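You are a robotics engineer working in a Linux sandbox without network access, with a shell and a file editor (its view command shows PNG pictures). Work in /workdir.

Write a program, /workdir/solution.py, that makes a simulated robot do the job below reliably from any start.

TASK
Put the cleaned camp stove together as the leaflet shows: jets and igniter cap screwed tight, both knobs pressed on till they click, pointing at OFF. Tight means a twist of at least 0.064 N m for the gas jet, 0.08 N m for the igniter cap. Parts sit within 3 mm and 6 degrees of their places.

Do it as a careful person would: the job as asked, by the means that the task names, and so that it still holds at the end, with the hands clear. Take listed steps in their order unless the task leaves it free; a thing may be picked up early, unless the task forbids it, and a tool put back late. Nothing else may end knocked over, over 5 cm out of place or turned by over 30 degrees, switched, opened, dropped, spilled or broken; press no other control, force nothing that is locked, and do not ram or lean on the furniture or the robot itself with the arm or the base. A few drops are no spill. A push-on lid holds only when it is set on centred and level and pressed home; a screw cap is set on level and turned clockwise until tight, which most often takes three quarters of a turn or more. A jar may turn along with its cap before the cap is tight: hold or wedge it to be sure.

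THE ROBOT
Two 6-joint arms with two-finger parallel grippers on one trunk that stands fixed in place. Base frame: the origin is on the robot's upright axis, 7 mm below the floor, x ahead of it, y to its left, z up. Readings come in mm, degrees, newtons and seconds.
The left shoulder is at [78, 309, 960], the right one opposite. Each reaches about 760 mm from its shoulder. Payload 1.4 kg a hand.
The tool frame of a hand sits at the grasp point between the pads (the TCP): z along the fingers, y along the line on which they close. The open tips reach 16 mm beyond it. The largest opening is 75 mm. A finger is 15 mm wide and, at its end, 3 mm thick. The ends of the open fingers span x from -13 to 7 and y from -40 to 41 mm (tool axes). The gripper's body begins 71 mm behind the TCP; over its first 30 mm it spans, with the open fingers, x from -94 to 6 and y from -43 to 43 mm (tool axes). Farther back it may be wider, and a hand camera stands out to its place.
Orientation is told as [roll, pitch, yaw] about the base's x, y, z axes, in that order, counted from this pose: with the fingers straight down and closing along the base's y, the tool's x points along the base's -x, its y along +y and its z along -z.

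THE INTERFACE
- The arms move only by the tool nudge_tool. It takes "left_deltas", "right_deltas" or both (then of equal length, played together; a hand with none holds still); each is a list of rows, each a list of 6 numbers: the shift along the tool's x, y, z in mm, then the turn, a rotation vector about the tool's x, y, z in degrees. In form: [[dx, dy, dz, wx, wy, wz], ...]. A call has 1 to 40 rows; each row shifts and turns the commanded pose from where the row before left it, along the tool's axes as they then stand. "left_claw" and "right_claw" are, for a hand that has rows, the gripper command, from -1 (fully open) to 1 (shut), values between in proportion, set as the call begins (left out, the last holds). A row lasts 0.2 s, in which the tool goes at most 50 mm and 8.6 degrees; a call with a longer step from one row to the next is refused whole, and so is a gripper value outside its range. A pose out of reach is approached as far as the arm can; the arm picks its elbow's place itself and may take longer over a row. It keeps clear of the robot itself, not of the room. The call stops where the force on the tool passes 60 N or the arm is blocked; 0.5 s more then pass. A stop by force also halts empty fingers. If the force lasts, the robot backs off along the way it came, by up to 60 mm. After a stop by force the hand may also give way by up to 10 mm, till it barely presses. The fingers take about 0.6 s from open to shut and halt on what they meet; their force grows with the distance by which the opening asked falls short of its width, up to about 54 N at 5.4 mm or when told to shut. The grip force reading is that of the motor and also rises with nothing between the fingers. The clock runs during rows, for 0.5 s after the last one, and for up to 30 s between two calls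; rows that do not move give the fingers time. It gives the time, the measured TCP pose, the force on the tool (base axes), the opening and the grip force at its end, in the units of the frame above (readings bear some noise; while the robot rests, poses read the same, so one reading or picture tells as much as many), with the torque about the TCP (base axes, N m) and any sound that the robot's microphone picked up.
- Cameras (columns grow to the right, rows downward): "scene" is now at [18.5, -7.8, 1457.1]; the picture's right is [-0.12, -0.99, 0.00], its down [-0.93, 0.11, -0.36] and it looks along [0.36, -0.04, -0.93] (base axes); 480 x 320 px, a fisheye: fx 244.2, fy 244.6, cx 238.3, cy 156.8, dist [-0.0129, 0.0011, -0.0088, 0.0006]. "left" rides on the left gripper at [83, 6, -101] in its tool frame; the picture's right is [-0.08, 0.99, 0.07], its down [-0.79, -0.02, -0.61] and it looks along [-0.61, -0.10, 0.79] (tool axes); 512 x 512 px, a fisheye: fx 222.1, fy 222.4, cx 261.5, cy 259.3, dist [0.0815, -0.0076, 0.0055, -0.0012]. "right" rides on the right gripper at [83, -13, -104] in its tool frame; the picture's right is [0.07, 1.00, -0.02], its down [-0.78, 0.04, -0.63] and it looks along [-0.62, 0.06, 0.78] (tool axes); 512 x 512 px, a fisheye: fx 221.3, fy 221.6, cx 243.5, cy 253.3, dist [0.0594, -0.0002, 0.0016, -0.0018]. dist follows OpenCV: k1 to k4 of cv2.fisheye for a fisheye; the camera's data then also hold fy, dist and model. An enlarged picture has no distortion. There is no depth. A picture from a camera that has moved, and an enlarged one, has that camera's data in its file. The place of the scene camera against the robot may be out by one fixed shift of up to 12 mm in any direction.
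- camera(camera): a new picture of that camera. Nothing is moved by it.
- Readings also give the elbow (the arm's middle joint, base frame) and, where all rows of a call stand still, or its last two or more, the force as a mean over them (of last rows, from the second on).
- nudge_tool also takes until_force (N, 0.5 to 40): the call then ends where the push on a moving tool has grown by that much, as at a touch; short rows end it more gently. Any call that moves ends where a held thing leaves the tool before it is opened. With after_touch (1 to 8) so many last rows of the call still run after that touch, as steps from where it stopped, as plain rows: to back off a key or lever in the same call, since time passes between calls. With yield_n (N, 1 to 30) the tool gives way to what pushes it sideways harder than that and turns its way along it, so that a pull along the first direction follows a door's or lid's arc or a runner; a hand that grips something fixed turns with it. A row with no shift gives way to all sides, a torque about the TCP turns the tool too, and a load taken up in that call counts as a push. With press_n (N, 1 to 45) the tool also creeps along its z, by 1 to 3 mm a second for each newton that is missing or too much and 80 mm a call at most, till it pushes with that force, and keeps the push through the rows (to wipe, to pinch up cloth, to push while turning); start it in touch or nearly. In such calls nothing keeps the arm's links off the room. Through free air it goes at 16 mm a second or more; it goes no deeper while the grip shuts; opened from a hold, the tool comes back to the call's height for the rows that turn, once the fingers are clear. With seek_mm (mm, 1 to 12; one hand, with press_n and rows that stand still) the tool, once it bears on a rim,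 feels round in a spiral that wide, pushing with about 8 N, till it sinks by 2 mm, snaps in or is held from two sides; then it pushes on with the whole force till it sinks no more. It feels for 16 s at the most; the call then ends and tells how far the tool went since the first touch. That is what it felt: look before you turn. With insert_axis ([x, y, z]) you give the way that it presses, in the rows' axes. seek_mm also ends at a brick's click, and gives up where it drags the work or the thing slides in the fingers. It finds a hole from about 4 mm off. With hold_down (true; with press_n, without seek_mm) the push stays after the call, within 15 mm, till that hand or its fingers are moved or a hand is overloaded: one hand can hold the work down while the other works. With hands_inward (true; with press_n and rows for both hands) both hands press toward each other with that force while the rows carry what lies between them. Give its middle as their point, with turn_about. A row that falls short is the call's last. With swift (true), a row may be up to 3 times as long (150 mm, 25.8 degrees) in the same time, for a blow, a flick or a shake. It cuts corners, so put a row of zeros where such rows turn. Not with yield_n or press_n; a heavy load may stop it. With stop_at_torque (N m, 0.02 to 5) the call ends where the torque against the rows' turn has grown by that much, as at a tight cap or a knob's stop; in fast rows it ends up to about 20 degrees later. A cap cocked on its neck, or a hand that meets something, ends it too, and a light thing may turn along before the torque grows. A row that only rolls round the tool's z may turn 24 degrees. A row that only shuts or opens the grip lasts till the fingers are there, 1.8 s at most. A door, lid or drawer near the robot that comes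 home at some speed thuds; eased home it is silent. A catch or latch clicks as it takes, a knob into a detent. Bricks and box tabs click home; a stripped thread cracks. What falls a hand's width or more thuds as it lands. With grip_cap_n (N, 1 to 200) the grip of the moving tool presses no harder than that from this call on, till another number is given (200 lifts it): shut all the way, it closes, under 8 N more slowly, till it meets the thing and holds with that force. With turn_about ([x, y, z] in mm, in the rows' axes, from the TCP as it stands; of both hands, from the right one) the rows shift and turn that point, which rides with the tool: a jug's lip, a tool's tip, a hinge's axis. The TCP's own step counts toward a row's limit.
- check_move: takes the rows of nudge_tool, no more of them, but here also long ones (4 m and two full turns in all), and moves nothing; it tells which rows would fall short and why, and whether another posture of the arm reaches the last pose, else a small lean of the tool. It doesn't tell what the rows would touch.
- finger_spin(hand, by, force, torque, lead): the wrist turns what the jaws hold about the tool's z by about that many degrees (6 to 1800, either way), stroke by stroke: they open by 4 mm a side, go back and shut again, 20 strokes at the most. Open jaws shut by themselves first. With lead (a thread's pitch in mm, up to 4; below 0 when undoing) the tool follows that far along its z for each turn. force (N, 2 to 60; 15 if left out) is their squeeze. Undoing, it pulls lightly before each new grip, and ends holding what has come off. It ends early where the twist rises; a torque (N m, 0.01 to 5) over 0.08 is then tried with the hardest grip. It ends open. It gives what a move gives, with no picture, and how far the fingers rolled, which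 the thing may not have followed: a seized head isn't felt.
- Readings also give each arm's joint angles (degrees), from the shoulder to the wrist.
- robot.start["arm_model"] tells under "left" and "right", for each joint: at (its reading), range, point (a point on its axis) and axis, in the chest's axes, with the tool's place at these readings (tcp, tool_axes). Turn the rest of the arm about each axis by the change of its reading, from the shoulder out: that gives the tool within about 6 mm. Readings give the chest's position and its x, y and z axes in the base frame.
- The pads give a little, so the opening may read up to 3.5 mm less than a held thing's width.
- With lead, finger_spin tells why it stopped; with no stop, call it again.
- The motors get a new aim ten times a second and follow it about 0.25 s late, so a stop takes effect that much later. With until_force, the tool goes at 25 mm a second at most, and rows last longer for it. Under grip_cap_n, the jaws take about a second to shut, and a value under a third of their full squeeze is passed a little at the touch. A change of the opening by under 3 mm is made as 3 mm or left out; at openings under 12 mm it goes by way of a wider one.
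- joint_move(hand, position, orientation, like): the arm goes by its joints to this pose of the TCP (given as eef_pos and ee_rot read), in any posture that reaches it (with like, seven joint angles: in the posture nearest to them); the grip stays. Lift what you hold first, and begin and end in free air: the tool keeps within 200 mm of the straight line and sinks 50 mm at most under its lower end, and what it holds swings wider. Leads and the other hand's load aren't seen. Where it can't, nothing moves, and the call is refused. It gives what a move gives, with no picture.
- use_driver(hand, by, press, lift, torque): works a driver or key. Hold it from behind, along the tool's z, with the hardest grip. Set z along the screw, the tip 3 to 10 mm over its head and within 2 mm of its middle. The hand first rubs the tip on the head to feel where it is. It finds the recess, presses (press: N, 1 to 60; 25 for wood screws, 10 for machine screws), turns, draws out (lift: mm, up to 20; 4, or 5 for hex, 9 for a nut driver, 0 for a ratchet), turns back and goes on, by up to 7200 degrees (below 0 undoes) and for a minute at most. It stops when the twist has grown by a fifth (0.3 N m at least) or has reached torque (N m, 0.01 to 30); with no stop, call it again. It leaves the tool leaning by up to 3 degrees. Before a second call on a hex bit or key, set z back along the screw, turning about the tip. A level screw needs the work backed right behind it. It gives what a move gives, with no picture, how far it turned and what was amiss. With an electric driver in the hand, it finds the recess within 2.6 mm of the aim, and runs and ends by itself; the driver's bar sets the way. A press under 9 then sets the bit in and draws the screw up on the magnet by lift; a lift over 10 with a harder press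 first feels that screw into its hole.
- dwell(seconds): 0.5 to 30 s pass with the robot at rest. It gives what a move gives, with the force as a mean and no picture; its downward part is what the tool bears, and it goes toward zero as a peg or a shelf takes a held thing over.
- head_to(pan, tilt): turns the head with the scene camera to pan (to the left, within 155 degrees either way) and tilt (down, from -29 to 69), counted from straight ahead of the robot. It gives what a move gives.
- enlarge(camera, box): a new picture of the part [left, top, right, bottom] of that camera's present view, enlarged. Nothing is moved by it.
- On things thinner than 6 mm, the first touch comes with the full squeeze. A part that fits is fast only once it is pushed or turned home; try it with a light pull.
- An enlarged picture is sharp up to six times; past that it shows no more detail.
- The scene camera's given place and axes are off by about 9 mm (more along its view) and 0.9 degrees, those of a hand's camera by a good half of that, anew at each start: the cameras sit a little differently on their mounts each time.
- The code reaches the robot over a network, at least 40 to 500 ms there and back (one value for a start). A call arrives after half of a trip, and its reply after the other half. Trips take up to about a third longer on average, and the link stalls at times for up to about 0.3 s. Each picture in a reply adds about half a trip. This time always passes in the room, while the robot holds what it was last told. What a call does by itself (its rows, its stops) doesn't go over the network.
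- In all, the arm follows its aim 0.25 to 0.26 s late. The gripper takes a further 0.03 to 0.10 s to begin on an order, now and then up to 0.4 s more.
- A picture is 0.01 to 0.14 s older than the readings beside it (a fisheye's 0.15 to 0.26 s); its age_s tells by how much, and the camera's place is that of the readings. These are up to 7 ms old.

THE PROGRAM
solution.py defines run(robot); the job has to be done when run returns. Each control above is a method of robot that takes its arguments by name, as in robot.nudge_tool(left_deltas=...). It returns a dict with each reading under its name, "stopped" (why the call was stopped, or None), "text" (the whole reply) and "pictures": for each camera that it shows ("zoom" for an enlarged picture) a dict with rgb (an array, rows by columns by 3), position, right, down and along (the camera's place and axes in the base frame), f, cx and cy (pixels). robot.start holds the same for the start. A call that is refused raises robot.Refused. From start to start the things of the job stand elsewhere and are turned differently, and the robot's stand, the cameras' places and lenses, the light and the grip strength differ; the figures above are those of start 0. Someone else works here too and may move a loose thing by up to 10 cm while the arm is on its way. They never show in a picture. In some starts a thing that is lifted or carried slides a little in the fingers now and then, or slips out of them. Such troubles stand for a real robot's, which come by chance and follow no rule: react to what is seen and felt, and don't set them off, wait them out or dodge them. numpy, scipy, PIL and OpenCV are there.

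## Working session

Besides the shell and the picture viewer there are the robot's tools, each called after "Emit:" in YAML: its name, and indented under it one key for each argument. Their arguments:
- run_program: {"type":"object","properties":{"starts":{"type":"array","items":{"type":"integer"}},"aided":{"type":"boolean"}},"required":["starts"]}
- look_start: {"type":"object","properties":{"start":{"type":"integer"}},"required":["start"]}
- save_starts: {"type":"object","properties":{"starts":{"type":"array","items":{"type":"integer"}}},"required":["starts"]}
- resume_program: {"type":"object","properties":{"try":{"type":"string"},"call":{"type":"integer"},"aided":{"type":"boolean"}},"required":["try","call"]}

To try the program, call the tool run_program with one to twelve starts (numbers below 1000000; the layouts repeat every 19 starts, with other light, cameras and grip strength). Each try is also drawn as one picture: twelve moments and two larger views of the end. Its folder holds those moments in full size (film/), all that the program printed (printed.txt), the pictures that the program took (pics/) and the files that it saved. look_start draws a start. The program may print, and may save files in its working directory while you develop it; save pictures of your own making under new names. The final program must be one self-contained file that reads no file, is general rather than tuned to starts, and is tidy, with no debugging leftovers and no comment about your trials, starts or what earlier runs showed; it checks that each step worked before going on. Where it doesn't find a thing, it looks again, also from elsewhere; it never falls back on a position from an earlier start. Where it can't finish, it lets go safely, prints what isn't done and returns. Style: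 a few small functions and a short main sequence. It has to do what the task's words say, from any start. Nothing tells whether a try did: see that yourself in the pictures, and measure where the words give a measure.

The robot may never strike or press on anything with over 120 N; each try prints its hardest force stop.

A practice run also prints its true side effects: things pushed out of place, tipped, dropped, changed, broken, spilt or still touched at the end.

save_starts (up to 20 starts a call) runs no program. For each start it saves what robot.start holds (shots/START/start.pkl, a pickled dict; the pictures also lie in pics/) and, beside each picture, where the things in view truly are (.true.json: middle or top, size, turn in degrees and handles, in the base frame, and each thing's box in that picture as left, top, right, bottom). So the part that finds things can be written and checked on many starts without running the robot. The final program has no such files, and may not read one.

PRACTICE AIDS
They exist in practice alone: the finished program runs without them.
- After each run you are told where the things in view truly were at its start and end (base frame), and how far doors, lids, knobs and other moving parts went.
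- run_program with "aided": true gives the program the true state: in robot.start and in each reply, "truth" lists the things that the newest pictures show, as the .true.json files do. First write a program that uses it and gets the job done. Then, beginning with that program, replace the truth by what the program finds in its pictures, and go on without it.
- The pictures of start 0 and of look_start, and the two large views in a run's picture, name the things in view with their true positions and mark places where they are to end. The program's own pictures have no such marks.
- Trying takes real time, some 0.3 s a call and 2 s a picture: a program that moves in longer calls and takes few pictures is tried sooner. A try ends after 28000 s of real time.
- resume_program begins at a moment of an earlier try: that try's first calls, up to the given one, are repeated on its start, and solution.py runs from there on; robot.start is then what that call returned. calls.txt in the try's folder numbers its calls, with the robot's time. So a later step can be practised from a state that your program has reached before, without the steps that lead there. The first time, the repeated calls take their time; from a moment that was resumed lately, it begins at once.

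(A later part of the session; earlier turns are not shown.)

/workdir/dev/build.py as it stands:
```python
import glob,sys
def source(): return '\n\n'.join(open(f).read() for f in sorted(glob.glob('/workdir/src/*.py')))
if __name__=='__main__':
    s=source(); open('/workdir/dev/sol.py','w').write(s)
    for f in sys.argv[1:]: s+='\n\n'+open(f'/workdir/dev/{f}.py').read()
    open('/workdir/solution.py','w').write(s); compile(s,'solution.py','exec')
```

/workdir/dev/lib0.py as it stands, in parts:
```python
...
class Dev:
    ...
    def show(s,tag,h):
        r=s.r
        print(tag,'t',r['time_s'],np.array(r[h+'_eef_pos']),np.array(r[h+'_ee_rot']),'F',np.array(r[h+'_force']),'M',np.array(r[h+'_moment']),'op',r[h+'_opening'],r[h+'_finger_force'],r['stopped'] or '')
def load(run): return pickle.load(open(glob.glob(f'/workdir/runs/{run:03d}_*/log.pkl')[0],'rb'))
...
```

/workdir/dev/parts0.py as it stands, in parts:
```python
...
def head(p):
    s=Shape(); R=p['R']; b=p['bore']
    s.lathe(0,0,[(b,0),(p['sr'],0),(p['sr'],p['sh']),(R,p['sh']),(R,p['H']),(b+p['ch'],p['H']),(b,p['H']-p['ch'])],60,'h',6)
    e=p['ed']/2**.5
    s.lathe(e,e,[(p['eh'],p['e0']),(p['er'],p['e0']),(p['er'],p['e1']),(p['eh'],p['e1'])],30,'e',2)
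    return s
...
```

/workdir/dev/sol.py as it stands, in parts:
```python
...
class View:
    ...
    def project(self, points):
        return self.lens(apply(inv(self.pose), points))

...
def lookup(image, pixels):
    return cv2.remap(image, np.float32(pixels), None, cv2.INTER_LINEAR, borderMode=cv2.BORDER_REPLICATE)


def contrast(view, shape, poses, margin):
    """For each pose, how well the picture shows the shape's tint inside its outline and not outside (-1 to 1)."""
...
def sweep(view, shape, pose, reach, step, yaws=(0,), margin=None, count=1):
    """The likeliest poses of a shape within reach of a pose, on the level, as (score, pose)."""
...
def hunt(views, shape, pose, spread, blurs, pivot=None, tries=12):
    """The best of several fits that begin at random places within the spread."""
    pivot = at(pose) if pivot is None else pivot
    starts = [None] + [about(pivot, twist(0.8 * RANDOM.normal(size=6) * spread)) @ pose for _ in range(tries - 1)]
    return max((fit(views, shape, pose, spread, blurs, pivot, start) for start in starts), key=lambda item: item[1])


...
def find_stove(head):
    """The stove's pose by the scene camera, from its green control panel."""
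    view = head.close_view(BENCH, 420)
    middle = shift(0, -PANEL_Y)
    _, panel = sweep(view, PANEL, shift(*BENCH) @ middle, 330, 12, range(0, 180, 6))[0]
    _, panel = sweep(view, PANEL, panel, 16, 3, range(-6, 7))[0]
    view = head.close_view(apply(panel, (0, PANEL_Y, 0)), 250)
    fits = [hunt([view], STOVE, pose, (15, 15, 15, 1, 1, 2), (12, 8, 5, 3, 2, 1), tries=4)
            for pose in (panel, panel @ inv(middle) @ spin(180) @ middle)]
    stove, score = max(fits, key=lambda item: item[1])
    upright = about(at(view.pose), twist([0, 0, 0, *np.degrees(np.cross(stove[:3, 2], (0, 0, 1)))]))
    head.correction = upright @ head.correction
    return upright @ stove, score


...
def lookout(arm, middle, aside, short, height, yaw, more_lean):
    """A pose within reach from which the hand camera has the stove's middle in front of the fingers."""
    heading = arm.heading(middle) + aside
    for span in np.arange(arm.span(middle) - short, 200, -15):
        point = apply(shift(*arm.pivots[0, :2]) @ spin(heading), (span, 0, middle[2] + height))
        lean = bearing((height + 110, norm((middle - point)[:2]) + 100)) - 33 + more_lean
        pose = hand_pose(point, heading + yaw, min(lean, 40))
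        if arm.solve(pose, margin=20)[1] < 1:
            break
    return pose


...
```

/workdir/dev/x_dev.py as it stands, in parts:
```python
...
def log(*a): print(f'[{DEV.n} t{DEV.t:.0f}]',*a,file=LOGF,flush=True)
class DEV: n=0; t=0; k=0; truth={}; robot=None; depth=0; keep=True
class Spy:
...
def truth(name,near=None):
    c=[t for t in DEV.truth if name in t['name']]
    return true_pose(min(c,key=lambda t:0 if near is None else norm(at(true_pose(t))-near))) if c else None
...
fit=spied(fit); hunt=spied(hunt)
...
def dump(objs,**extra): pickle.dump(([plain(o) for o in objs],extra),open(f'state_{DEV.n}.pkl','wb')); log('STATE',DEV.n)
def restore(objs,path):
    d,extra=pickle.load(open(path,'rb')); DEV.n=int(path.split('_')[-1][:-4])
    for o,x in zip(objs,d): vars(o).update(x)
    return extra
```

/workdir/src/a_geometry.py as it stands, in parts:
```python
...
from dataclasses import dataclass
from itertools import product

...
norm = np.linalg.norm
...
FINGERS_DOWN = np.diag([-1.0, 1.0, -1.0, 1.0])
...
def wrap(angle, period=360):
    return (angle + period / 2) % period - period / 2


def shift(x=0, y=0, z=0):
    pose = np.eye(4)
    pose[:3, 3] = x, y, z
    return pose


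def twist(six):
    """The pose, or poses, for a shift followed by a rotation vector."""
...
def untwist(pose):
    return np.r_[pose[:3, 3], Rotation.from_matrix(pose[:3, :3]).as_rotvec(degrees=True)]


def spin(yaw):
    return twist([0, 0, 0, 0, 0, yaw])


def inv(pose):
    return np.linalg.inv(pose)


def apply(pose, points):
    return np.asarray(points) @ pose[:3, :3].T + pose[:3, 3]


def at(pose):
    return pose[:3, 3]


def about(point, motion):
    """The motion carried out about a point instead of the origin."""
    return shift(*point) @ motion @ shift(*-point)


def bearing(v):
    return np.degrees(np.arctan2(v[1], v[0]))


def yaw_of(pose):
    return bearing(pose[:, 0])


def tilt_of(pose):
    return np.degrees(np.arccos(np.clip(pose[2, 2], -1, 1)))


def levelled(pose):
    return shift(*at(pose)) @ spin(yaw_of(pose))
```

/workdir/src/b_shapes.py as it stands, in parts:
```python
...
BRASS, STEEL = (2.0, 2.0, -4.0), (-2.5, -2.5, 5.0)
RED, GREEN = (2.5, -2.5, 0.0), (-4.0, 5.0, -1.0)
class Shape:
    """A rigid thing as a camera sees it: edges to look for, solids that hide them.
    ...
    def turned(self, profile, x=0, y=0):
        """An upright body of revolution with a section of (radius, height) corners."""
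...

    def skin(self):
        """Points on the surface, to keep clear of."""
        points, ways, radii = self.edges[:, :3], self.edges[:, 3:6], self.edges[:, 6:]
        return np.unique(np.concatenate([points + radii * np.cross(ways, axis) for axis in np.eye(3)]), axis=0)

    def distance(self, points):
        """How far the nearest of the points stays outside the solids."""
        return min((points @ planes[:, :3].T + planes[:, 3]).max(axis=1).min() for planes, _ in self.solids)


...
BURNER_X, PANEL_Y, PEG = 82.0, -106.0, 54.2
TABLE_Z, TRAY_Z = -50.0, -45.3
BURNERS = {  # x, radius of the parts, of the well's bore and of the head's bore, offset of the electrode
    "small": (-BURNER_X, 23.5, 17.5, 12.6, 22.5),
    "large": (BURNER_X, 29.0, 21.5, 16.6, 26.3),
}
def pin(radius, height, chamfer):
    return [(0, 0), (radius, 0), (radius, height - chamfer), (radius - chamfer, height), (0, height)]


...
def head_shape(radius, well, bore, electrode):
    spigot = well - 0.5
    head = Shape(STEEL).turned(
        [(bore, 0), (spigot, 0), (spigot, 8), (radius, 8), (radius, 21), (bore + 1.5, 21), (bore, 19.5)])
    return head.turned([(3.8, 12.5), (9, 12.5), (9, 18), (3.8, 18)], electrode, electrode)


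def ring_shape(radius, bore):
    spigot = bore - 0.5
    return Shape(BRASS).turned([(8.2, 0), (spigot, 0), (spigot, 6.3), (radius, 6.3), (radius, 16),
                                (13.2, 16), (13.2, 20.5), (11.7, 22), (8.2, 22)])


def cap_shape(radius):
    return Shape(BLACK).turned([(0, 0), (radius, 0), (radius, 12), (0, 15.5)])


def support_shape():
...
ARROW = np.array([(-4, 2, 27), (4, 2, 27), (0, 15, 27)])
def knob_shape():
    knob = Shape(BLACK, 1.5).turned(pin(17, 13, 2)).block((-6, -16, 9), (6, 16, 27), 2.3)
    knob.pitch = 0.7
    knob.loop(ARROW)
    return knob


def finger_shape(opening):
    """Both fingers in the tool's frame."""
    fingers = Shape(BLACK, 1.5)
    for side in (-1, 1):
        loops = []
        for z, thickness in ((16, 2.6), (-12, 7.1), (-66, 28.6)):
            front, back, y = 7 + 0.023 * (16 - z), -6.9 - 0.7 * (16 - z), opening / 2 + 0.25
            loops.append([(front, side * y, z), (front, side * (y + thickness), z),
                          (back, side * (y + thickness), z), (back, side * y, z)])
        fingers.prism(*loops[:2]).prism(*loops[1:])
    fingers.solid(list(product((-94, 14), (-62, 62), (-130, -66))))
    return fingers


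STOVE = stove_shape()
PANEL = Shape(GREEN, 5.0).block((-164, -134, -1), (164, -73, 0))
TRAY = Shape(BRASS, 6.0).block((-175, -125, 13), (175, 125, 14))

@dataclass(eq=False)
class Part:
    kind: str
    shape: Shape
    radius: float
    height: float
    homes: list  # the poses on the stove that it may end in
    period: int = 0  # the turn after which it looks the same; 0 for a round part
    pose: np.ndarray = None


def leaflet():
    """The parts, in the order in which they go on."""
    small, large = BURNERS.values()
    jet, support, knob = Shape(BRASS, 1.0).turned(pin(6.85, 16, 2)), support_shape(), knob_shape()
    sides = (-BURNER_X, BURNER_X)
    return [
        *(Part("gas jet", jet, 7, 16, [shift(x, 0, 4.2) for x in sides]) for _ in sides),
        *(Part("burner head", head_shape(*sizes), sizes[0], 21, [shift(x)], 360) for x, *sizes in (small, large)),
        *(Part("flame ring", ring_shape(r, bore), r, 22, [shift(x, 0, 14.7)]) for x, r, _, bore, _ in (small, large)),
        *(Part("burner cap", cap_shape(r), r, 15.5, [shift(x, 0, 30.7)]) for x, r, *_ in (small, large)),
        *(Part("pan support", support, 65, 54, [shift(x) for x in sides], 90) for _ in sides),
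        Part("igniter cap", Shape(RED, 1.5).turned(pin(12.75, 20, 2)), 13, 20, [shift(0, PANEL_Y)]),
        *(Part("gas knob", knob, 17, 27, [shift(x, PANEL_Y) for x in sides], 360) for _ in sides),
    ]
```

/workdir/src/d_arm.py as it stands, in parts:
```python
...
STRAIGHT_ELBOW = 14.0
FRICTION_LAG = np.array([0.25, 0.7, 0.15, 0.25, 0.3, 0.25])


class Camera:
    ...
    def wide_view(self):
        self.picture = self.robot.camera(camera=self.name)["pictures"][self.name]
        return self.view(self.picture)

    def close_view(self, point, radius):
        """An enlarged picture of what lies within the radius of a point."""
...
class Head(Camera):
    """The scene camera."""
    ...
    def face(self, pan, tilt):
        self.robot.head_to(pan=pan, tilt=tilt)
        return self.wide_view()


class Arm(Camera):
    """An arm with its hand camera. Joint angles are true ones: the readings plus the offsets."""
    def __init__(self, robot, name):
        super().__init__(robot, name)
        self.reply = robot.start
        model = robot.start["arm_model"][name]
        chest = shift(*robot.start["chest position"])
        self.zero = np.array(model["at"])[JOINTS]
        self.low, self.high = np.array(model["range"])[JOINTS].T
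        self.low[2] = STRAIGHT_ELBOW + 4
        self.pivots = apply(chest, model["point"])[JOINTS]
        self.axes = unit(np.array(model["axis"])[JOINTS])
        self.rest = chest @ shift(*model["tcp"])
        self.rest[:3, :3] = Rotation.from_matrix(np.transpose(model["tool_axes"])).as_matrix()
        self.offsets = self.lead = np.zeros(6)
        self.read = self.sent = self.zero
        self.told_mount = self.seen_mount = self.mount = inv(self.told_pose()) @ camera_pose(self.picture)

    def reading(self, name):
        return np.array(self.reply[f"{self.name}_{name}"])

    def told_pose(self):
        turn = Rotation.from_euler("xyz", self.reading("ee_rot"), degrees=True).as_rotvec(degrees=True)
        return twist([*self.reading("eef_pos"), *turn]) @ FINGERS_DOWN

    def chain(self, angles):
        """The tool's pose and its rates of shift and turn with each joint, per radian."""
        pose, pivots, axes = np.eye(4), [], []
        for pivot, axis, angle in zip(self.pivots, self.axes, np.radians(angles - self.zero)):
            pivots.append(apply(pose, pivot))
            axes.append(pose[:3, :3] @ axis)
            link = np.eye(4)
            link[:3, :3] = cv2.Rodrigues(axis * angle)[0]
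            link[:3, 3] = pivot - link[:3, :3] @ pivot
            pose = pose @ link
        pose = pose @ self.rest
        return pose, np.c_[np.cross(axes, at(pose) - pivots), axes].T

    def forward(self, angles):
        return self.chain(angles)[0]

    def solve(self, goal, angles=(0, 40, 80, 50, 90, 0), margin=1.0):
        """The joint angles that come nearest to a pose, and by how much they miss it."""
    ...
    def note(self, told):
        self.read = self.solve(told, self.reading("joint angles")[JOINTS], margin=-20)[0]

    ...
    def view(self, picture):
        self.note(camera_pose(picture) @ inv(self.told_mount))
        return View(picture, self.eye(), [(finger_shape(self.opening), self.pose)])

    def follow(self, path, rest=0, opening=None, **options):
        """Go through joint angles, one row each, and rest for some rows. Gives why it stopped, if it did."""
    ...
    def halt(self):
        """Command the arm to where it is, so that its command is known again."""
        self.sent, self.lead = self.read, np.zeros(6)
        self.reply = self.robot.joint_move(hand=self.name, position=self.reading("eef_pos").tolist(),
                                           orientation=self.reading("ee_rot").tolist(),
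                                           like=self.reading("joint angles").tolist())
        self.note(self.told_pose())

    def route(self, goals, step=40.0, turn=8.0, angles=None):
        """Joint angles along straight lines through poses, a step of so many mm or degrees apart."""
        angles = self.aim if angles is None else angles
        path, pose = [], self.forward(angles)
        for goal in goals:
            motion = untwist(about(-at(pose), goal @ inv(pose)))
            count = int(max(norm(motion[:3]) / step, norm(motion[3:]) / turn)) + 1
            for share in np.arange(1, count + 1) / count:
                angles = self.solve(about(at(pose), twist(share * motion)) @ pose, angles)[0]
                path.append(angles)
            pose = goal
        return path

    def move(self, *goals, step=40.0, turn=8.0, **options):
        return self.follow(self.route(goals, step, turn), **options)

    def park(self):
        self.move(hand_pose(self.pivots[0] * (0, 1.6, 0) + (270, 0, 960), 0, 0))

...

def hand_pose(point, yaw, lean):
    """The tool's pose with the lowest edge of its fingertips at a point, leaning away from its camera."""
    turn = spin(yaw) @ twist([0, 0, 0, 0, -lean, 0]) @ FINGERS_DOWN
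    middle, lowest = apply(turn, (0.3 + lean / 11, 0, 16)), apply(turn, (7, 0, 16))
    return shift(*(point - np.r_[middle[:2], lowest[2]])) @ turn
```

```bash
cd /workdir && python3 - <<'E'
import re
def sub(f,a,b):
    s=open(f).read(); assert a in s,(f,a); open(f,'w').write(s.replace(a,b,1))
sub('src/a_geometry.py','from itertools import product','from functools import cached_property, lru_cache\nfrom itertools import product')
f='src/b_shapes.py'
sub(f,'    def skin(self):','    @cached_property\n    def skin(self):')
sub(f,'def finger_shape(opening):','@lru_cache(None)\ndef finger_shape(opening):')
s=open(f).read(); s=s[:s.index('@dataclass(eq=False)')]+'''@dataclass(eq=False)
class Part:
    kind: str
    shape: Shape
    radius: float
    height: float
    grip_height: float  # of the fingertips over its underside
    entry: float  # how far over its home it first meets the stove
    homes: list  # the poses on the stove that it may end in
    period: int = 0  # the turn after which it looks the same; 0 for a round part
    pose: np.ndarray = None  # while it is loose
    home: np.ndarray = None  # once it is on

    @property
    def grip_width(self):
        return 5 if self.kind == "pan support" else 2 * self.radius

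    @property
    def grip_point(self):
        return np.array([-50 if self.kind == "pan support" else 0, 0, self.grip_height])


def leaflet():
    """The parts, in the order in which they go on."""
    sides, burners = (-BURNER_X, BURNER_X), BURNERS.values()
    jet = Shape(BRASS, 1.0).turned(pin(6.85, 16, 2)), 6.85, 16, 6, 7, [shift(x, 0, 4.2) for x in sides]
    support = support_shape(), 65, 54, 37, 9, [shift(x) for x in sides], 90
    knob = knob_shape(), 17, 27, 4, 12, [shift(x, PANEL_Y) for x in sides], 360
    return [
        Part("gas jet", *jet), Part("gas jet", *jet),
        *(Part("burner head", head_shape(r, *rest), r, 21, 6, 14, [shift(x)], 360) for x, r, *rest in burners),
        *(Part("flame ring", ring_shape(r, bore), r, 22, 6, 7, [shift(x, 0, 14.7)]) for x, r, _, bore, _ in burners),
        *(Part("burner cap", cap_shape(r), r, 15.5, 3, 6, [shift(x, 0, 30.7)]) for x, r, *_ in burners),
        Part("pan support", *support), Part("pan support", *support),
        Part("igniter cap", Shape(RED, 1.5).turned(pin(12.75, 20, 2)), 12.75, 20, 6, 9, [shift(0, PANEL_Y)]),
        Part("gas knob", *knob), Part("gas knob", *knob),
    ]
'''
open(f,'w').write(s)
f='src/d_arm.py'
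sub(f,'FRICTION_LAG = np.array([0.25, 0.7, 0.15, 0.25, 0.3, 0.25])','''FRICTION_LAG = np.array([0.25, 0.7, 0.15, 0.25, 0.3, 0.25])
STIFFNESS = np.array([80, 80, 80, 40, 10, 10])  # N m per radian
CAMERA_RADIUS = 26''')
sub(f,'''        self.offsets = self.lead = np.zeros(6)
''','''        self.base = np.eye(4)
        self.offsets = self.lead = np.zeros(6)
''')
sub(f,'''        turn = Rotation.from_euler("xyz", self.reading("ee_rot"), degrees=True).as_rotvec(degrees=True)
        return twist([*self.reading("eef_pos"), *turn]) @ FINGERS_DOWN
''','''        return tool_pose(np.r_[self.reading("eef_pos"), self.reading("ee_rot")])
''')
sub(f,'pose, pivots, axes = np.eye(4), [], []','pose, pivots, axes = self.base, [], []')
sub(f,'self.solve(told, self','self.solve(self.base @ told, self')
sub(f,'''        path, pose = [], self.forward(angles)
        for goal in goals:
            motion = untwist(about(-at(pose), goal @ inv(pose)))
            count = int(max(norm(motion[:3]) / step, norm(motion[3:]) / turn)) + 1
            for share in np.arange(1, count + 1) / count:
                angles = self.solve(about(at(pose), twist(share * motion)) @ pose, angles)[0]
                path.append(angles)
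            pose = goal
        return path
''','''        path, stops = [], [tool_numbers(pose) for pose in (self.forward(angles), *goals)]
        for start, end in zip(stops, stops[1:]):
            count = int(max(norm((end - start)[:3]) / step, norm((end - start)[3:]) / turn)) + 1
            for numbers in np.linspace(start, end, count + 1)[1:]:
                angles = self.solve(tool_pose(numbers), angles)[0]
                path.append(angles)
        return path
''')
sub(f,'''    def park(self):''','''    def settle(self, goal, within=1.0, tries=4):
        """Work the tool up to a pose that is close by, against the friction of the joints."""
        for _ in range(tries):
            if norm((at(goal) - at(self.pose)) * (1, 1, 0.7)) < within:
                break
            self.follow([self.aim + 0.7 * (self.solve(goal, self.angles)[0] - self.angles)], rest=1)

    def pushing(self, angles, force):
        """The aim that makes the tool push with a force where it is held up at these angles."""
        return angles + np.degrees(self.chain(angles)[1][:3].T @ force / 1000 / STIFFNESS)

    def grip(self, opening, force=200, wait=3):
        self.follow([], rest=wait, opening=opening, grip_cap_n=force)

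    def clearance(self, pose, opening, points):
        """How near the fingers or the camera would come to any of the points."""
        local = apply(inv(pose), points)
        return min(finger_shape(round(opening)).distance(local),
                   norm(local - at(self.mount), axis=1).min() - CAMERA_RADIUS)

    def park(self):''')
sub(f,'[(finger_shape(self.opening), self.pose)]','[(finger_shape(round(self.opening, 1)), self.pose)]')
sub(f,'def hand_pose(point','''def tool_pose(numbers):
    """The pose for x, y, z, roll, pitch and yaw as the robot tells them."""
    return twist([*numbers[:3], *Rotation.from_euler("xyz", numbers[3:], True).as_rotvec(True)]) @ FINGERS_DOWN


def tool_numbers(pose):
    return np.r_[at(pose), Rotation.from_matrix((pose @ FINGERS_DOWN)[:3, :3]).as_euler("xyz", True)]


def hand_pose(point''')
E
cat > src/e_survey.py <<'E'
# ------------------------------------------------------------------ survey

BENCH = np.array([560.0, 0.0, 800.0])
PLAINEST_FIRST = ["igniter cap", "pan support", "flame ring", "burner cap", "burner head", "gas knob", "gas jet"]
LOOKS = [  # bearing beside the stove, distance short of it, height over it, yaw towards it, added lean
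    (0, 110, 150, 0, 0), (14, 70, 120, -45, 0), (6, 40, 70, -25, 15), (0, 20, 50, 0, 10),
    (-6, 40, 70, 25, 15), (-14, 70, 120, 45, 0), (0, 190, 60, 0, 0),
]


class Bench:
    """The robot's cameras and arms, and what it knows of the stove, the trays and the parts."""

    def __init__(self, robot):
        self.head, self.arms = Head(robot), [Arm(robot, "left"), Arm(robot, "right")]
        self.stove, self.trays, self.parts = None, [], leaflet()

    def things(self, but=None):
        """The shapes and poses of the stove and the parts."""
        parts = [(part.shape, part.pose if part.home is None else self.stove @ part.home)
                 for part in self.parts if part is not but and part.pose is not None]
        return [(STOVE, self.stove), *parts]

    def obstacles(self, but=None):
        things = self.things(but) + [(TRAY, tray) for tray in self.trays]
        return np.concatenate([apply(pose, shape.skin) for shape, pose in things])


def find_stove(head):
    """The stove's pose by the scene camera, from its green control panel."""
    view = head.close_view(BENCH, 420)
    middle = shift(0, -PANEL_Y)
    _, panel = sweep(view, PANEL, shift(*BENCH) @ middle, 330, 12, range(0, 180, 6))[0]
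    _, panel = sweep(view, PANEL, panel, 16, 3, range(-6, 7))[0]
    view = head.close_view(apply(panel, (0, PANEL_Y, 0)), 250)
    fits = [hunt([view], STOVE, pose, (15, 15, 15, 1, 1, 2), (12, 8, 5, 3, 2, 1), tries=4)
            for pose in (panel, panel @ inv(middle) @ spin(180) @ middle)]
    stove, score = max(fits, key=lambda item: item[1])
    upright = about(at(view.pose), twist([0, 0, 0, *np.degrees(np.cross(stove[:3, 2], (0, 0, 1)))]))
    head.correction = upright @ head.correction
    return upright @ stove, score


def find_tray(head, stove, side):
    tray = shift(BENCH[0], apply(stove, (0, -20, 0))[1] + 310 * side, at(stove)[2] + TABLE_Z)
    view = head.close_view(at(tray), 280)
    _, tray = sweep(view, TRAY, tray, 90, 10, range(-12, 13, 4))[0]
    _, tray = sweep(view, TRAY, tray, 12, 2, np.arange(-4, 4.1, 0.5), margin=3)[0]
    return levelled(fit([view], TRAY, tray, (5, 5, 0.1, 0.1, 0.1, 2), (3, 2))[0])


def turned_to_arrow(view, knob):
    """The knob's pose with its arrow where the picture is brightest."""
    poses = [knob @ spin(yaw) for yaw in range(0, 360, 5)]
    shaft = np.linspace(ARROW[:2].mean(axis=0), ARROW[2], 8)[1:-2]
    return poses[lookup(view.rgb, [view.project(apply(pose, shaft)) for pose in poses]).sum(axis=(1, 2)).argmax()]


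def spot(view, part, around, reach, others):
    """Where within reach of a pose, on its level and clear of the other parts, the part stands: (score, pose)."""
    coarse = range(0, 90, 5) if part.period == 90 else (0,)
    fine = {0: (0,), 90: range(-3, 4), 360: range(0, 360, 10)}[part.period]
    taken = np.concatenate([np.zeros((1, 3))] + [apply(pose, shape.skin) for shape, pose in others])
    found = [(0, around)]
    for _, pose in sweep(view, part.shape, around, reach, 4, coarse, margin=2.5, count=8):
        if norm((taken - at(pose))[:, :2], axis=1).min() > max(0.7 * part.radius, 10) and len(found) < 4:
            tinted, pose = sweep(view, part.shape, pose, 4, 1, fine, margin=2)[0]
            if part.kind == "gas knob":
                pose = turned_to_arrow(view, pose)
            pose, outlined = fit([view], part.shape, pose, (3, 3, 0.5, 0.1, 0.1, 5), (2, 1.2, 0.8))
            found.append((tinted + outlined, levelled(pose)))
    return max(found, key=lambda item: item[0])


def find_parts(bench):
    """Find the loose parts on the trays by the scene camera."""
    views = [bench.head.close_view(at(tray), 240) for tray in bench.trays]
    loose = [part for part in bench.parts if part.home is None]
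    for part in loose:
        part.pose = None
    for part in sorted(loose, key=lambda part: (PLAINEST_FIRST.index(part.kind), -part.radius)):
        score, pose = max((spot(view, part, tray @ shift(0, 0, TRAY_Z - TABLE_Z), 172, bench.things())
                           for view, tray in zip(views, bench.trays)), key=lambda item: item[0])
        log("spot", part.kind, round(score, 2), error(part, pose))
        if score > 0.8:
            part.pose = pose


def adjust(arm, sightings, stove):
    """Set the joint offsets, camera tilt and base pose that best explain how the arm saw the stove."""
    def misfit(x):
        arm.offsets, arm.mount = x[:6], twist([0, 0, 0, *x[6:9]]) @ arm.seen_mount
        arm.base = about(arm.pivots[0], twist(x[9:]))
        gaps = [untwist(inv(arm.forward(read + arm.offsets) @ arm.mount) @ stove @ inv(seen))
                for read, seen in sightings]
        return np.r_[np.ravel(gaps / np.repeat((0.8, 0.15), 3)), x / np.repeat((3, 3, 0.4, 14, 0.4), 3)]

    misfit(least_squares(misfit, np.zeros(15), loss="soft_l1", f_scale=2).x)


def lookout(arm, middle, aside, short, height, yaw, more_lean):
    """A pose within reach from which the hand camera has the stove's middle in front of the fingers."""
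    heading = arm.heading(middle) + aside
    for span in np.arange(arm.span(middle) - short, 200, -15):
        point = apply(shift(*arm.pivots[0, :2]) @ spin(heading), (span, 0, middle[2] + height))
        lean = bearing((height + 110, norm((middle - point)[:2]) + 100)) - 33 + more_lean
        pose = hand_pose(point, heading + yaw, min(lean, 40))
        if arm.solve(pose, margin=20)[1] < 1:
            break
    return pose


def mount_by_fingers(views, told_mount, opening):
    """The camera's pose on the tool, from where the fingers are in its pictures."""
    fingers, line = finger_shape(opening), np.arange(-15, 15.1, 1.5)
    for view in views:
        view.pose, view.blockers = told_mount, []
    poses = np.array([shift(*move) for move in product(line, repeat=3)])
    start = poses[sum(contrast(view, fingers, poses, 1.5) for view in views).argmax()]
    pose, _ = fit(views, fingers, np.eye(4), (4, 4, 4, 0.1, 0.1, 0.1), (2, 1, 0.5, 0.2), at(told_mount), start)
    return inv(pose) @ told_mount


def calibrate(arm, stove):
    """Learn the arm's errors from views of the stove, and its camera's place from its fingers."""
    sightings, views = [], []
    for look in LOOKS:
        arm.move(lookout(arm, apply(stove, (0, -30, 0)), *look), opening=75, rest=1)
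        views.append(arm.wide_view())
        eye = views[-1].pose
        seen, score = hunt(views[-1:], STOVE, stove, (14, 14, 14, 3, 3, 3), (12, 8, 5, 3, 2, 1, 0.5), at(eye),
                           tries=4 if len(sightings) > 1 else 16)
        if score > 0.53:
            sightings.append((arm.read, inv(eye) @ seen))
            adjust(arm, sightings, stove)
    arm.seen_mount = mount_by_fingers(views, arm.told_mount, arm.opening)
    adjust(arm, sightings, stove)
    arm.park()
E
cat > src/f_handle.py <<'E'
# ---------------------------------------------------------------- handling

LEANS = range(0, 45, 5)


@dataclass
class Plan:
    """How an arm takes a part, and the pose on the stove that it brings it to."""
    cost: float
    arm: Arm
    grasp: np.ndarray  # the tool's pose in the part's frame
    home: np.ndarray
    seat: np.ndarray  # the home, turned as the part's symmetry allows


def grasp_pose(part, yaw, lean):
    return spin(yaw) @ hand_pose(part.grip_point, 0, lean)


def strain(arm, pose, opening, points):
    """How awkward a pose of the tool is; infinite where it is out of reach or meets one of the points."""
    aside = abs(wrap(tool_numbers(pose)[5] - arm.heading(at(pose))))
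    if aside > 135:
        return np.inf
    room = min(arm.clearance(pose, width, points) for width in (opening, opening - 8))
    if room < 0:
        return np.inf
    angles, miss = arm.solve(pose, margin=3)
    if miss > 0.5:
        return np.inf
    slack = np.minimum(angles - arm.offsets - arm.low, arm.high + arm.offsets - angles)
    return 12 * np.exp(-room / 2.5) + 4 * np.exp(-slack / (6, 6, 18, 6, 6, 6)).sum() + (aside / 70) ** 2


def strains(bench, arm, part, pose, yaws, play):
    """The strain of holding the part at a pose, for each lean and each yaw in the part's frame."""
    points = bench.obstacles(but=part)
    if part.kind == "burner head":
        ear = part.shape.skin[norm(part.shape.skin[:, :2], axis=1) > part.radius + 1]
        points = np.r_[points, apply(pose, ear)]
    points = points[np.argsort(norm(points - at(pose), axis=1))[:4000]]
    opening = min(75, part.grip_width + play)
    return np.array([[strain(arm, pose @ grasp_pose(part, yaw, lean), opening, points) + lean / 25 for yaw in yaws]
                     for lean in LEANS])


def plan_for(bench, part):
    """The easiest way to bring the part to one of its free homes."""
    arm = min(bench.arms, key=lambda arm: arm.span(at(part.pose)))
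    yaws = np.arange(0, 360, 90 if part.period == 90 else 10)
    taking, plans = strains(bench, arm, part, part.pose, yaws, 14), []
    for home in part.homes:
        if not any(home is other.home for other in bench.parts):
            costs = taking[:, :, None] + strains(bench, arm, part, bench.stove @ home, yaws, 8)[:, None]
            if part.period == 360:
                costs[:, yaws[:, None] != yaws] = np.inf
            lean, take, put = np.unravel_index(costs.argmin(), costs.shape)
            plans.append(Plan(costs.min(), arm, grasp_pose(part, yaws[take], LEANS[lean]), home,
                              home @ spin(yaws[put] - yaws[take])))
    return min(plans, key=lambda plan: plan.cost)


def travel(bench, arm, goal, hanging=0, **options):
    """Go up, across and down to a pose, with what hangs so far under the fingertips clear of everything."""
    level = bench.obstacles()[:, 2].max() + hanging + 36
    return arm.move(*(shift(0, 0, max(0, level - at(pose)[2])) @ pose for pose in (arm.pose, goal)), goal, **options)


def sight(bench, arm, part, pose, spread, tries=1):
    """The part's pose by the hand camera, and the share of its outline that was found."""
    middle = apply(pose, (0, 0, part.height / 2))
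    view = arm.close_view(middle, 1.6 * part.radius + 12 + 2 * spread[0])
    view.blockers += bench.things(but=part)
    blurs = [blur for blur in (5, 3, 2, 1, 0.5, 0.25) if blur <= spread[0]]
    return hunt([view], part.shape, pose, spread, blurs, middle, tries)


def pick(bench, part, plan):
    arm, opening = plan.arm, min(75, part.grip_width + 14)
    travel(bench, arm, shift(0, 0, part.height - part.grip_height + 25) @ part.pose @ plan.grasp, opening=75, rest=1)
    part.pose, score = sight(bench, arm, part, part.pose, (7, 7, 5, 0.2, 0.2, 5), tries=10)
    log("seen", part.kind, round(score, 2), error(part, part.pose))
    arm.move(shift(0, 0, part.height - part.grip_height + 5) @ part.pose @ plan.grasp, step=10, opening=opening, rest=2)
    for _ in range(3):
        part.pose, score = sight(bench, arm, part, part.pose, (3, 3, 2, 0.2, 0.2, 3), tries=3)
        goal = levelled(part.pose) @ plan.grasp
        log("seen", part.kind, round(score, 2), error(part, part.pose), "to go", at(goal) - at(arm.pose))
        if norm(at(goal) - at(arm.pose)) < 2.2:
            break
        arm.move(goal, step=6)
        arm.settle(goal, 1.3)
    arm.grip(0, 30, wait=5)
    log("gripped", arm.opening, arm.reading("finger_force"))
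    held = inv(arm.pose) @ part.pose
    arm.move(shift(0, 0, 25) @ arm.pose, step=10, rest=1)
    pose, score = sight(bench, arm, part, arm.pose @ held, (2, 2, 2, 1, 1, 3), tries=3)
    log("held", round(score, 2), error(part, pose), "vs plan", untwist(plan.grasp @ inv(arm.pose) @ pose))
    return inv(arm.pose) @ pose
E
cat >> dev/x_dev.py <<'E'
def error(part,pose):
    T=truth(part.kind,at(pose))
    if T is None: return None
    e=np.r_[at(pose)-at(T),wrap(yaw_of(pose)-yaw_of(T),part.period) if part.period else 0,tilt_of(pose)]
    return e.round(1)
def save(bench,**extra): dump(bench.arms+[bench.head],stove=bench.stove,trays=bench.trays,parts=[(p.pose,None if p.home is None else [h is p.home for h in p.homes].index(True)) for p in bench.parts],**extra)
def load(robot,run,n):
    path=f'/workdir/runs/{run}'; robot.start=pickle.load(open(path+'/start.pkl','rb')); pickle.dump(robot.start,open('start.pkl','wb'))
    b=Bench(robot); x=restore(b.arms+[b.head],f'{path}/state_{n}.pkl'); b.stove=x['stove']; b.trays=x['trays']
    for p,(pose,h) in zip(b.parts,x['parts']): p.pose=pose; p.home=None if h is None else p.homes[h]
    return b,x
def quiet(f):
    def g(*a,**k):
        DEV.depth+=1
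        try: return f(*a,**k)
        finally: DEV.depth-=1
    return g
spot=quiet(spot)
E
cat > dev/x_a.py <<'E'
def run(robot):
    pickle.dump(robot.start,open('start.pkl','wb'))
    robot=Spy(robot); b=Bench(robot)
    for a in b.arms: a.halt(); a.park()
    b.head.face(0,52)
    b.stove,sc=find_stove(b.head); T=truth('camp stove'); log('scene',sc,untwist(inv(T)@b.stove))
    b.head.correction=T@inv(b.stove)@b.head.correction; b.stove=T
    b.trays=[find_tray(b.head,b.stove,s) for s in(1,-1)]
    find_parts(b)
    for a in b.arms: calibrate(a,b.stove); log(a.name,a.offsets,untwist(inv(a.told_mount)@a.mount),untwist(about(-a.pivots[0],a.base)))
    save(b)
    for a in b.arms:
      for p in b.parts:
        if p.pose is None or a is not min(b.arms,key=lambda arm: arm.span(at(p.pose))): continue
        t=time.time(); plan=plan_for(b,p); log('PLAN',p.kind,round(plan.cost,1),tool_numbers(p.pose@plan.grasp),tool_numbers(b.stove@plan.seat@plan.grasp),round(time.time()-t,1))
        if plan.cost>1e3: continue
        travel(b,a,shift(0,0,p.height-p.grip_height+25)@p.pose@plan.grasp,opening=75,rest=1)
        P,sc=sight(b,a,p,p.pose,(7,7,5,.2,.2,5),tries=10); log('seen',p.kind,round(sc,2),error(p,P))
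      travel(b,a,shift(0,0,60)@a.pose); a.park()
E
python3 dev/build.py x_dev x_a
```

```text
(no output)
```

Emit:
run_program:
  starts: [11,7,3]
  aided: true

```text
start 11: the program ran to its end; ended at 170 s after 72 calls; force stops 0; side effects: none; picture: runs/016_start11/film.png
truly, at the start (base frame, mm): camp stove middle [513.0, 18.0, 781.0], turned -85.0 degrees; small burner head middle [515.0, 295.0, 759.0], turned 147.0 degrees; small flame ring middle [429.0, 293.0, 759.0], turned -103.0 degrees; small burner cap middle [409.0, 410.0, 756.0], turned 125.0 degrees; pan support middle [638.0, 349.0, 775.0], turned 90.0 degrees; large burner head middle [534.0, -304.0, 759.0], turned -47.0 degrees; large flame ring middle [426.0, -277.0, 759.0], turned 55.0 degrees; large burner cap middle [471.0, -355.0, 756.0], turned 176.0 degrees; pan support middle [658.0, -258.0, 775.0], turned 105.0 degrees; gas knob middle [450.0, 228.0, 762.0], turned -17.0 degrees; gas jet middle [496.0, -216.0, 756.0], turned 102.0 degrees; gas knob middle [440.0, -196.0, 762.0], turned -177.0 degrees; igniter cap middle [484.0, 408.0, 758.0], turned 4.0 degrees; beige parts tray middle [551.0, 334.0, 750.0], turned -84.0 degrees; beige parts tray middle [568.0, -287.0, 750.0], turned -84.0 degrees
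truly, at the end (base frame, mm): camp stove middle [513.0, 18.0, 781.0], turned -85.0 degrees; small burner head middle [515.0, 295.0, 759.0], turned 147.0 degrees; small flame ring middle [429.0, 293.0, 759.0], turned -103.0 degrees; small burner cap middle [409.0, 410.0, 756.0], turned 125.0 degrees; pan support middle [638.0, 349.0, 775.0], turned 90.0 degrees; large burner head middle [534.0, -304.0, 759.0], turned -47.0 degrees; large flame ring middle [426.0, -277.0, 759.0], turned 55.0 degrees; large burner cap middle [471.0, -355.0, 756.0], turned 176.0 degrees; pan support middle [658.0, -258.0, 775.0], turned 105.0 degrees; gas jet middle [521.0, 221.0, 756.0], turned 74.0 degrees; gas knob middle [450.0, 228.0, 762.0], turned -17.0 degrees; gas jet middle [496.0, -216.0, 756.0], turned 102.0 degrees; gas knob middle [440.0, -196.0, 762.0], turned -177.0 degrees; igniter cap middle [484.0, 408.0, 758.0], turned 4.0 degrees; beige parts tray middle [551.0, 334.0, 750.0], turned -84.0 degrees; beige parts tray middle [568.0, -287.0, 750.0], turned -84.0 degrees

start 7: the program ran to its end; ended at 144 s after 70 calls; force stops 0; side effects: none; picture: runs/016_start7/film.png
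truly, at the start (base frame, mm): camp stove middle [546.0, 122.0, 781.0], turned -85.0 degrees; small burner head middle [474.0, 434.0, 758.0], turned 64.0 degrees; small flame ring middle [421.0, 392.0, 759.0], turned -120.0 degrees; small burner cap middle [387.0, 481.0, 756.0], turned -43.0 degrees; pan support middle [599.0, 393.0, 775.0], turned -101.0 degrees; large burner head middle [548.0, -207.0, 758.0], turned 163.0 degrees; large flame ring middle [471.0, -180.0, 759.0], turned -89.0 degrees; large burner cap middle [446.0, -275.0, 756.0], turned 82.0 degrees; pan support middle [660.0, -170.0, 775.0], turned 101.0 degrees; gas knob middle [392.0, 330.0, 761.0], turned -119.0 degrees; gas jet middle [521.0, -93.0, 756.0], turned 19.0 degrees; gas knob middle [435.0, -114.0, 761.0], turned -9.0 degrees; igniter cap middle [465.0, 516.0, 758.0], turned 82.0 degrees; beige parts tray middle [523.0, 428.0, 750.0], turned -85.0 degrees; beige parts tray middle [581.0, -190.0, 750.0], turned -88.0 degrees
truly, at the end (base frame, mm): camp stove middle [546.0, 122.0, 781.0], turned -85.0 degrees; small burner head middle [474.0, 434.0, 758.0], turned 64.0 degrees; small flame ring middle [421.0, 392.0, 759.0], turned -120.0 degrees; small burner cap middle [387.0, 481.0, 756.0], turned -43.0 degrees; pan support middle [599.0, 393.0, 775.0], turned -101.0 degrees; large burner head middle [548.0, -207.0, 758.0], turned 163.0 degrees; large flame ring middle [471.0, -180.0, 759.0], turned -89.0 degrees; large burner cap middle [446.0, -275.0, 756.0], turned 82.0 degrees; pan support middle [660.0, -170.0, 775.0], turned 101.0 degrees; gas jet middle [479.0, 355.0, 756.0], turned -52.0 degrees; gas knob middle [392.0, 330.0, 761.0], turned -119.0 degrees;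 gas jet middle [521.0, -93.0, 756.0], turned 19.0 degrees; gas knob middle [435.0, -114.0, 761.0], turned -9.0 degrees; igniter cap middle [465.0, 516.0, 758.0], turned 82.0 degrees; beige parts tray middle [523.0, 428.0, 750.0], turned -85.0 degrees

start 3: the program ran to its end; ended at 149 s after 70 calls; force stops 0; side effects: none; picture: runs/016_start3/film.png
truly, at the start (base frame, mm): camp stove middle [581.0, -14.0, 786.0], turned -93.0 degrees; small burner head middle [551.0, 266.0, 764.0], turned 75.0 degrees; small flame ring middle [456.0, 352.0, 764.0], turned 78.0 degrees; small burner cap middle [441.0, 285.0, 761.0], turned 79.0 degrees; pan support middle [677.0, 294.0, 780.0], turned -6.0 degrees; large burner head middle [509.0, -333.0, 764.0], turned -65.0 degrees; large flame ring middle [430.0, -295.0, 764.0], turned 116.0 degrees; large burner cap middle [418.0, -385.0, 761.0], turned 60.0 degrees; pan support middle [645.0, -322.0, 780.0], turned 72.0 degrees; gas knob middle [438.0, 215.0, 767.0], turned -107.0 degrees; gas knob middle [430.0, -232.0, 767.0], turned -122.0 degrees; igniter cap middle [547.0, 357.0, 763.0], turned 129.0 degrees; beige parts tray middle [560.0, -324.0, 755.0], turned -93.0 degrees
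truly, at the end (base frame, mm): camp stove middle [581.0, -14.0, 786.0], turned -93.0 degrees; small burner head middle [551.0, 266.0, 764.0], turned 75.0 degrees; small flame ring middle [456.0, 352.0, 764.0], turned 78.0 degrees; small burner cap middle [441.0, 285.0, 761.0], turned 79.0 degrees; pan support middle [677.0, 294.0, 780.0], turned -6.0 degrees; large burner head middle [509.0, -333.0, 764.0], turned -65.0 degrees; large flame ring middle [430.0, -295.0, 764.0], turned 116.0 degrees; large burner cap middle [418.0, -385.0, 761.0], turned 60.0 degrees; pan support middle [645.0, -322.0, 780.0], turned 72.0 degrees; gas jet middle [519.0, 224.0, 761.0], turned -73.0 degrees; gas knob middle [438.0, 215.0, 767.0], turned -107.0 degrees; gas jet middle [519.0, -248.0, 761.0], turned 98.0 degrees; gas knob middle [430.0, -232.0, 767.0], turned -122.0 degrees; igniter cap middle [547.0, 357.0, 763.0], turned 129.0 degrees; beige parts tray middle [560.0, -324.0, 755.0], turned -93.0 degrees; beige parts tray middle [590.0, 295.0, 755.0], turned -93.0 degrees
```

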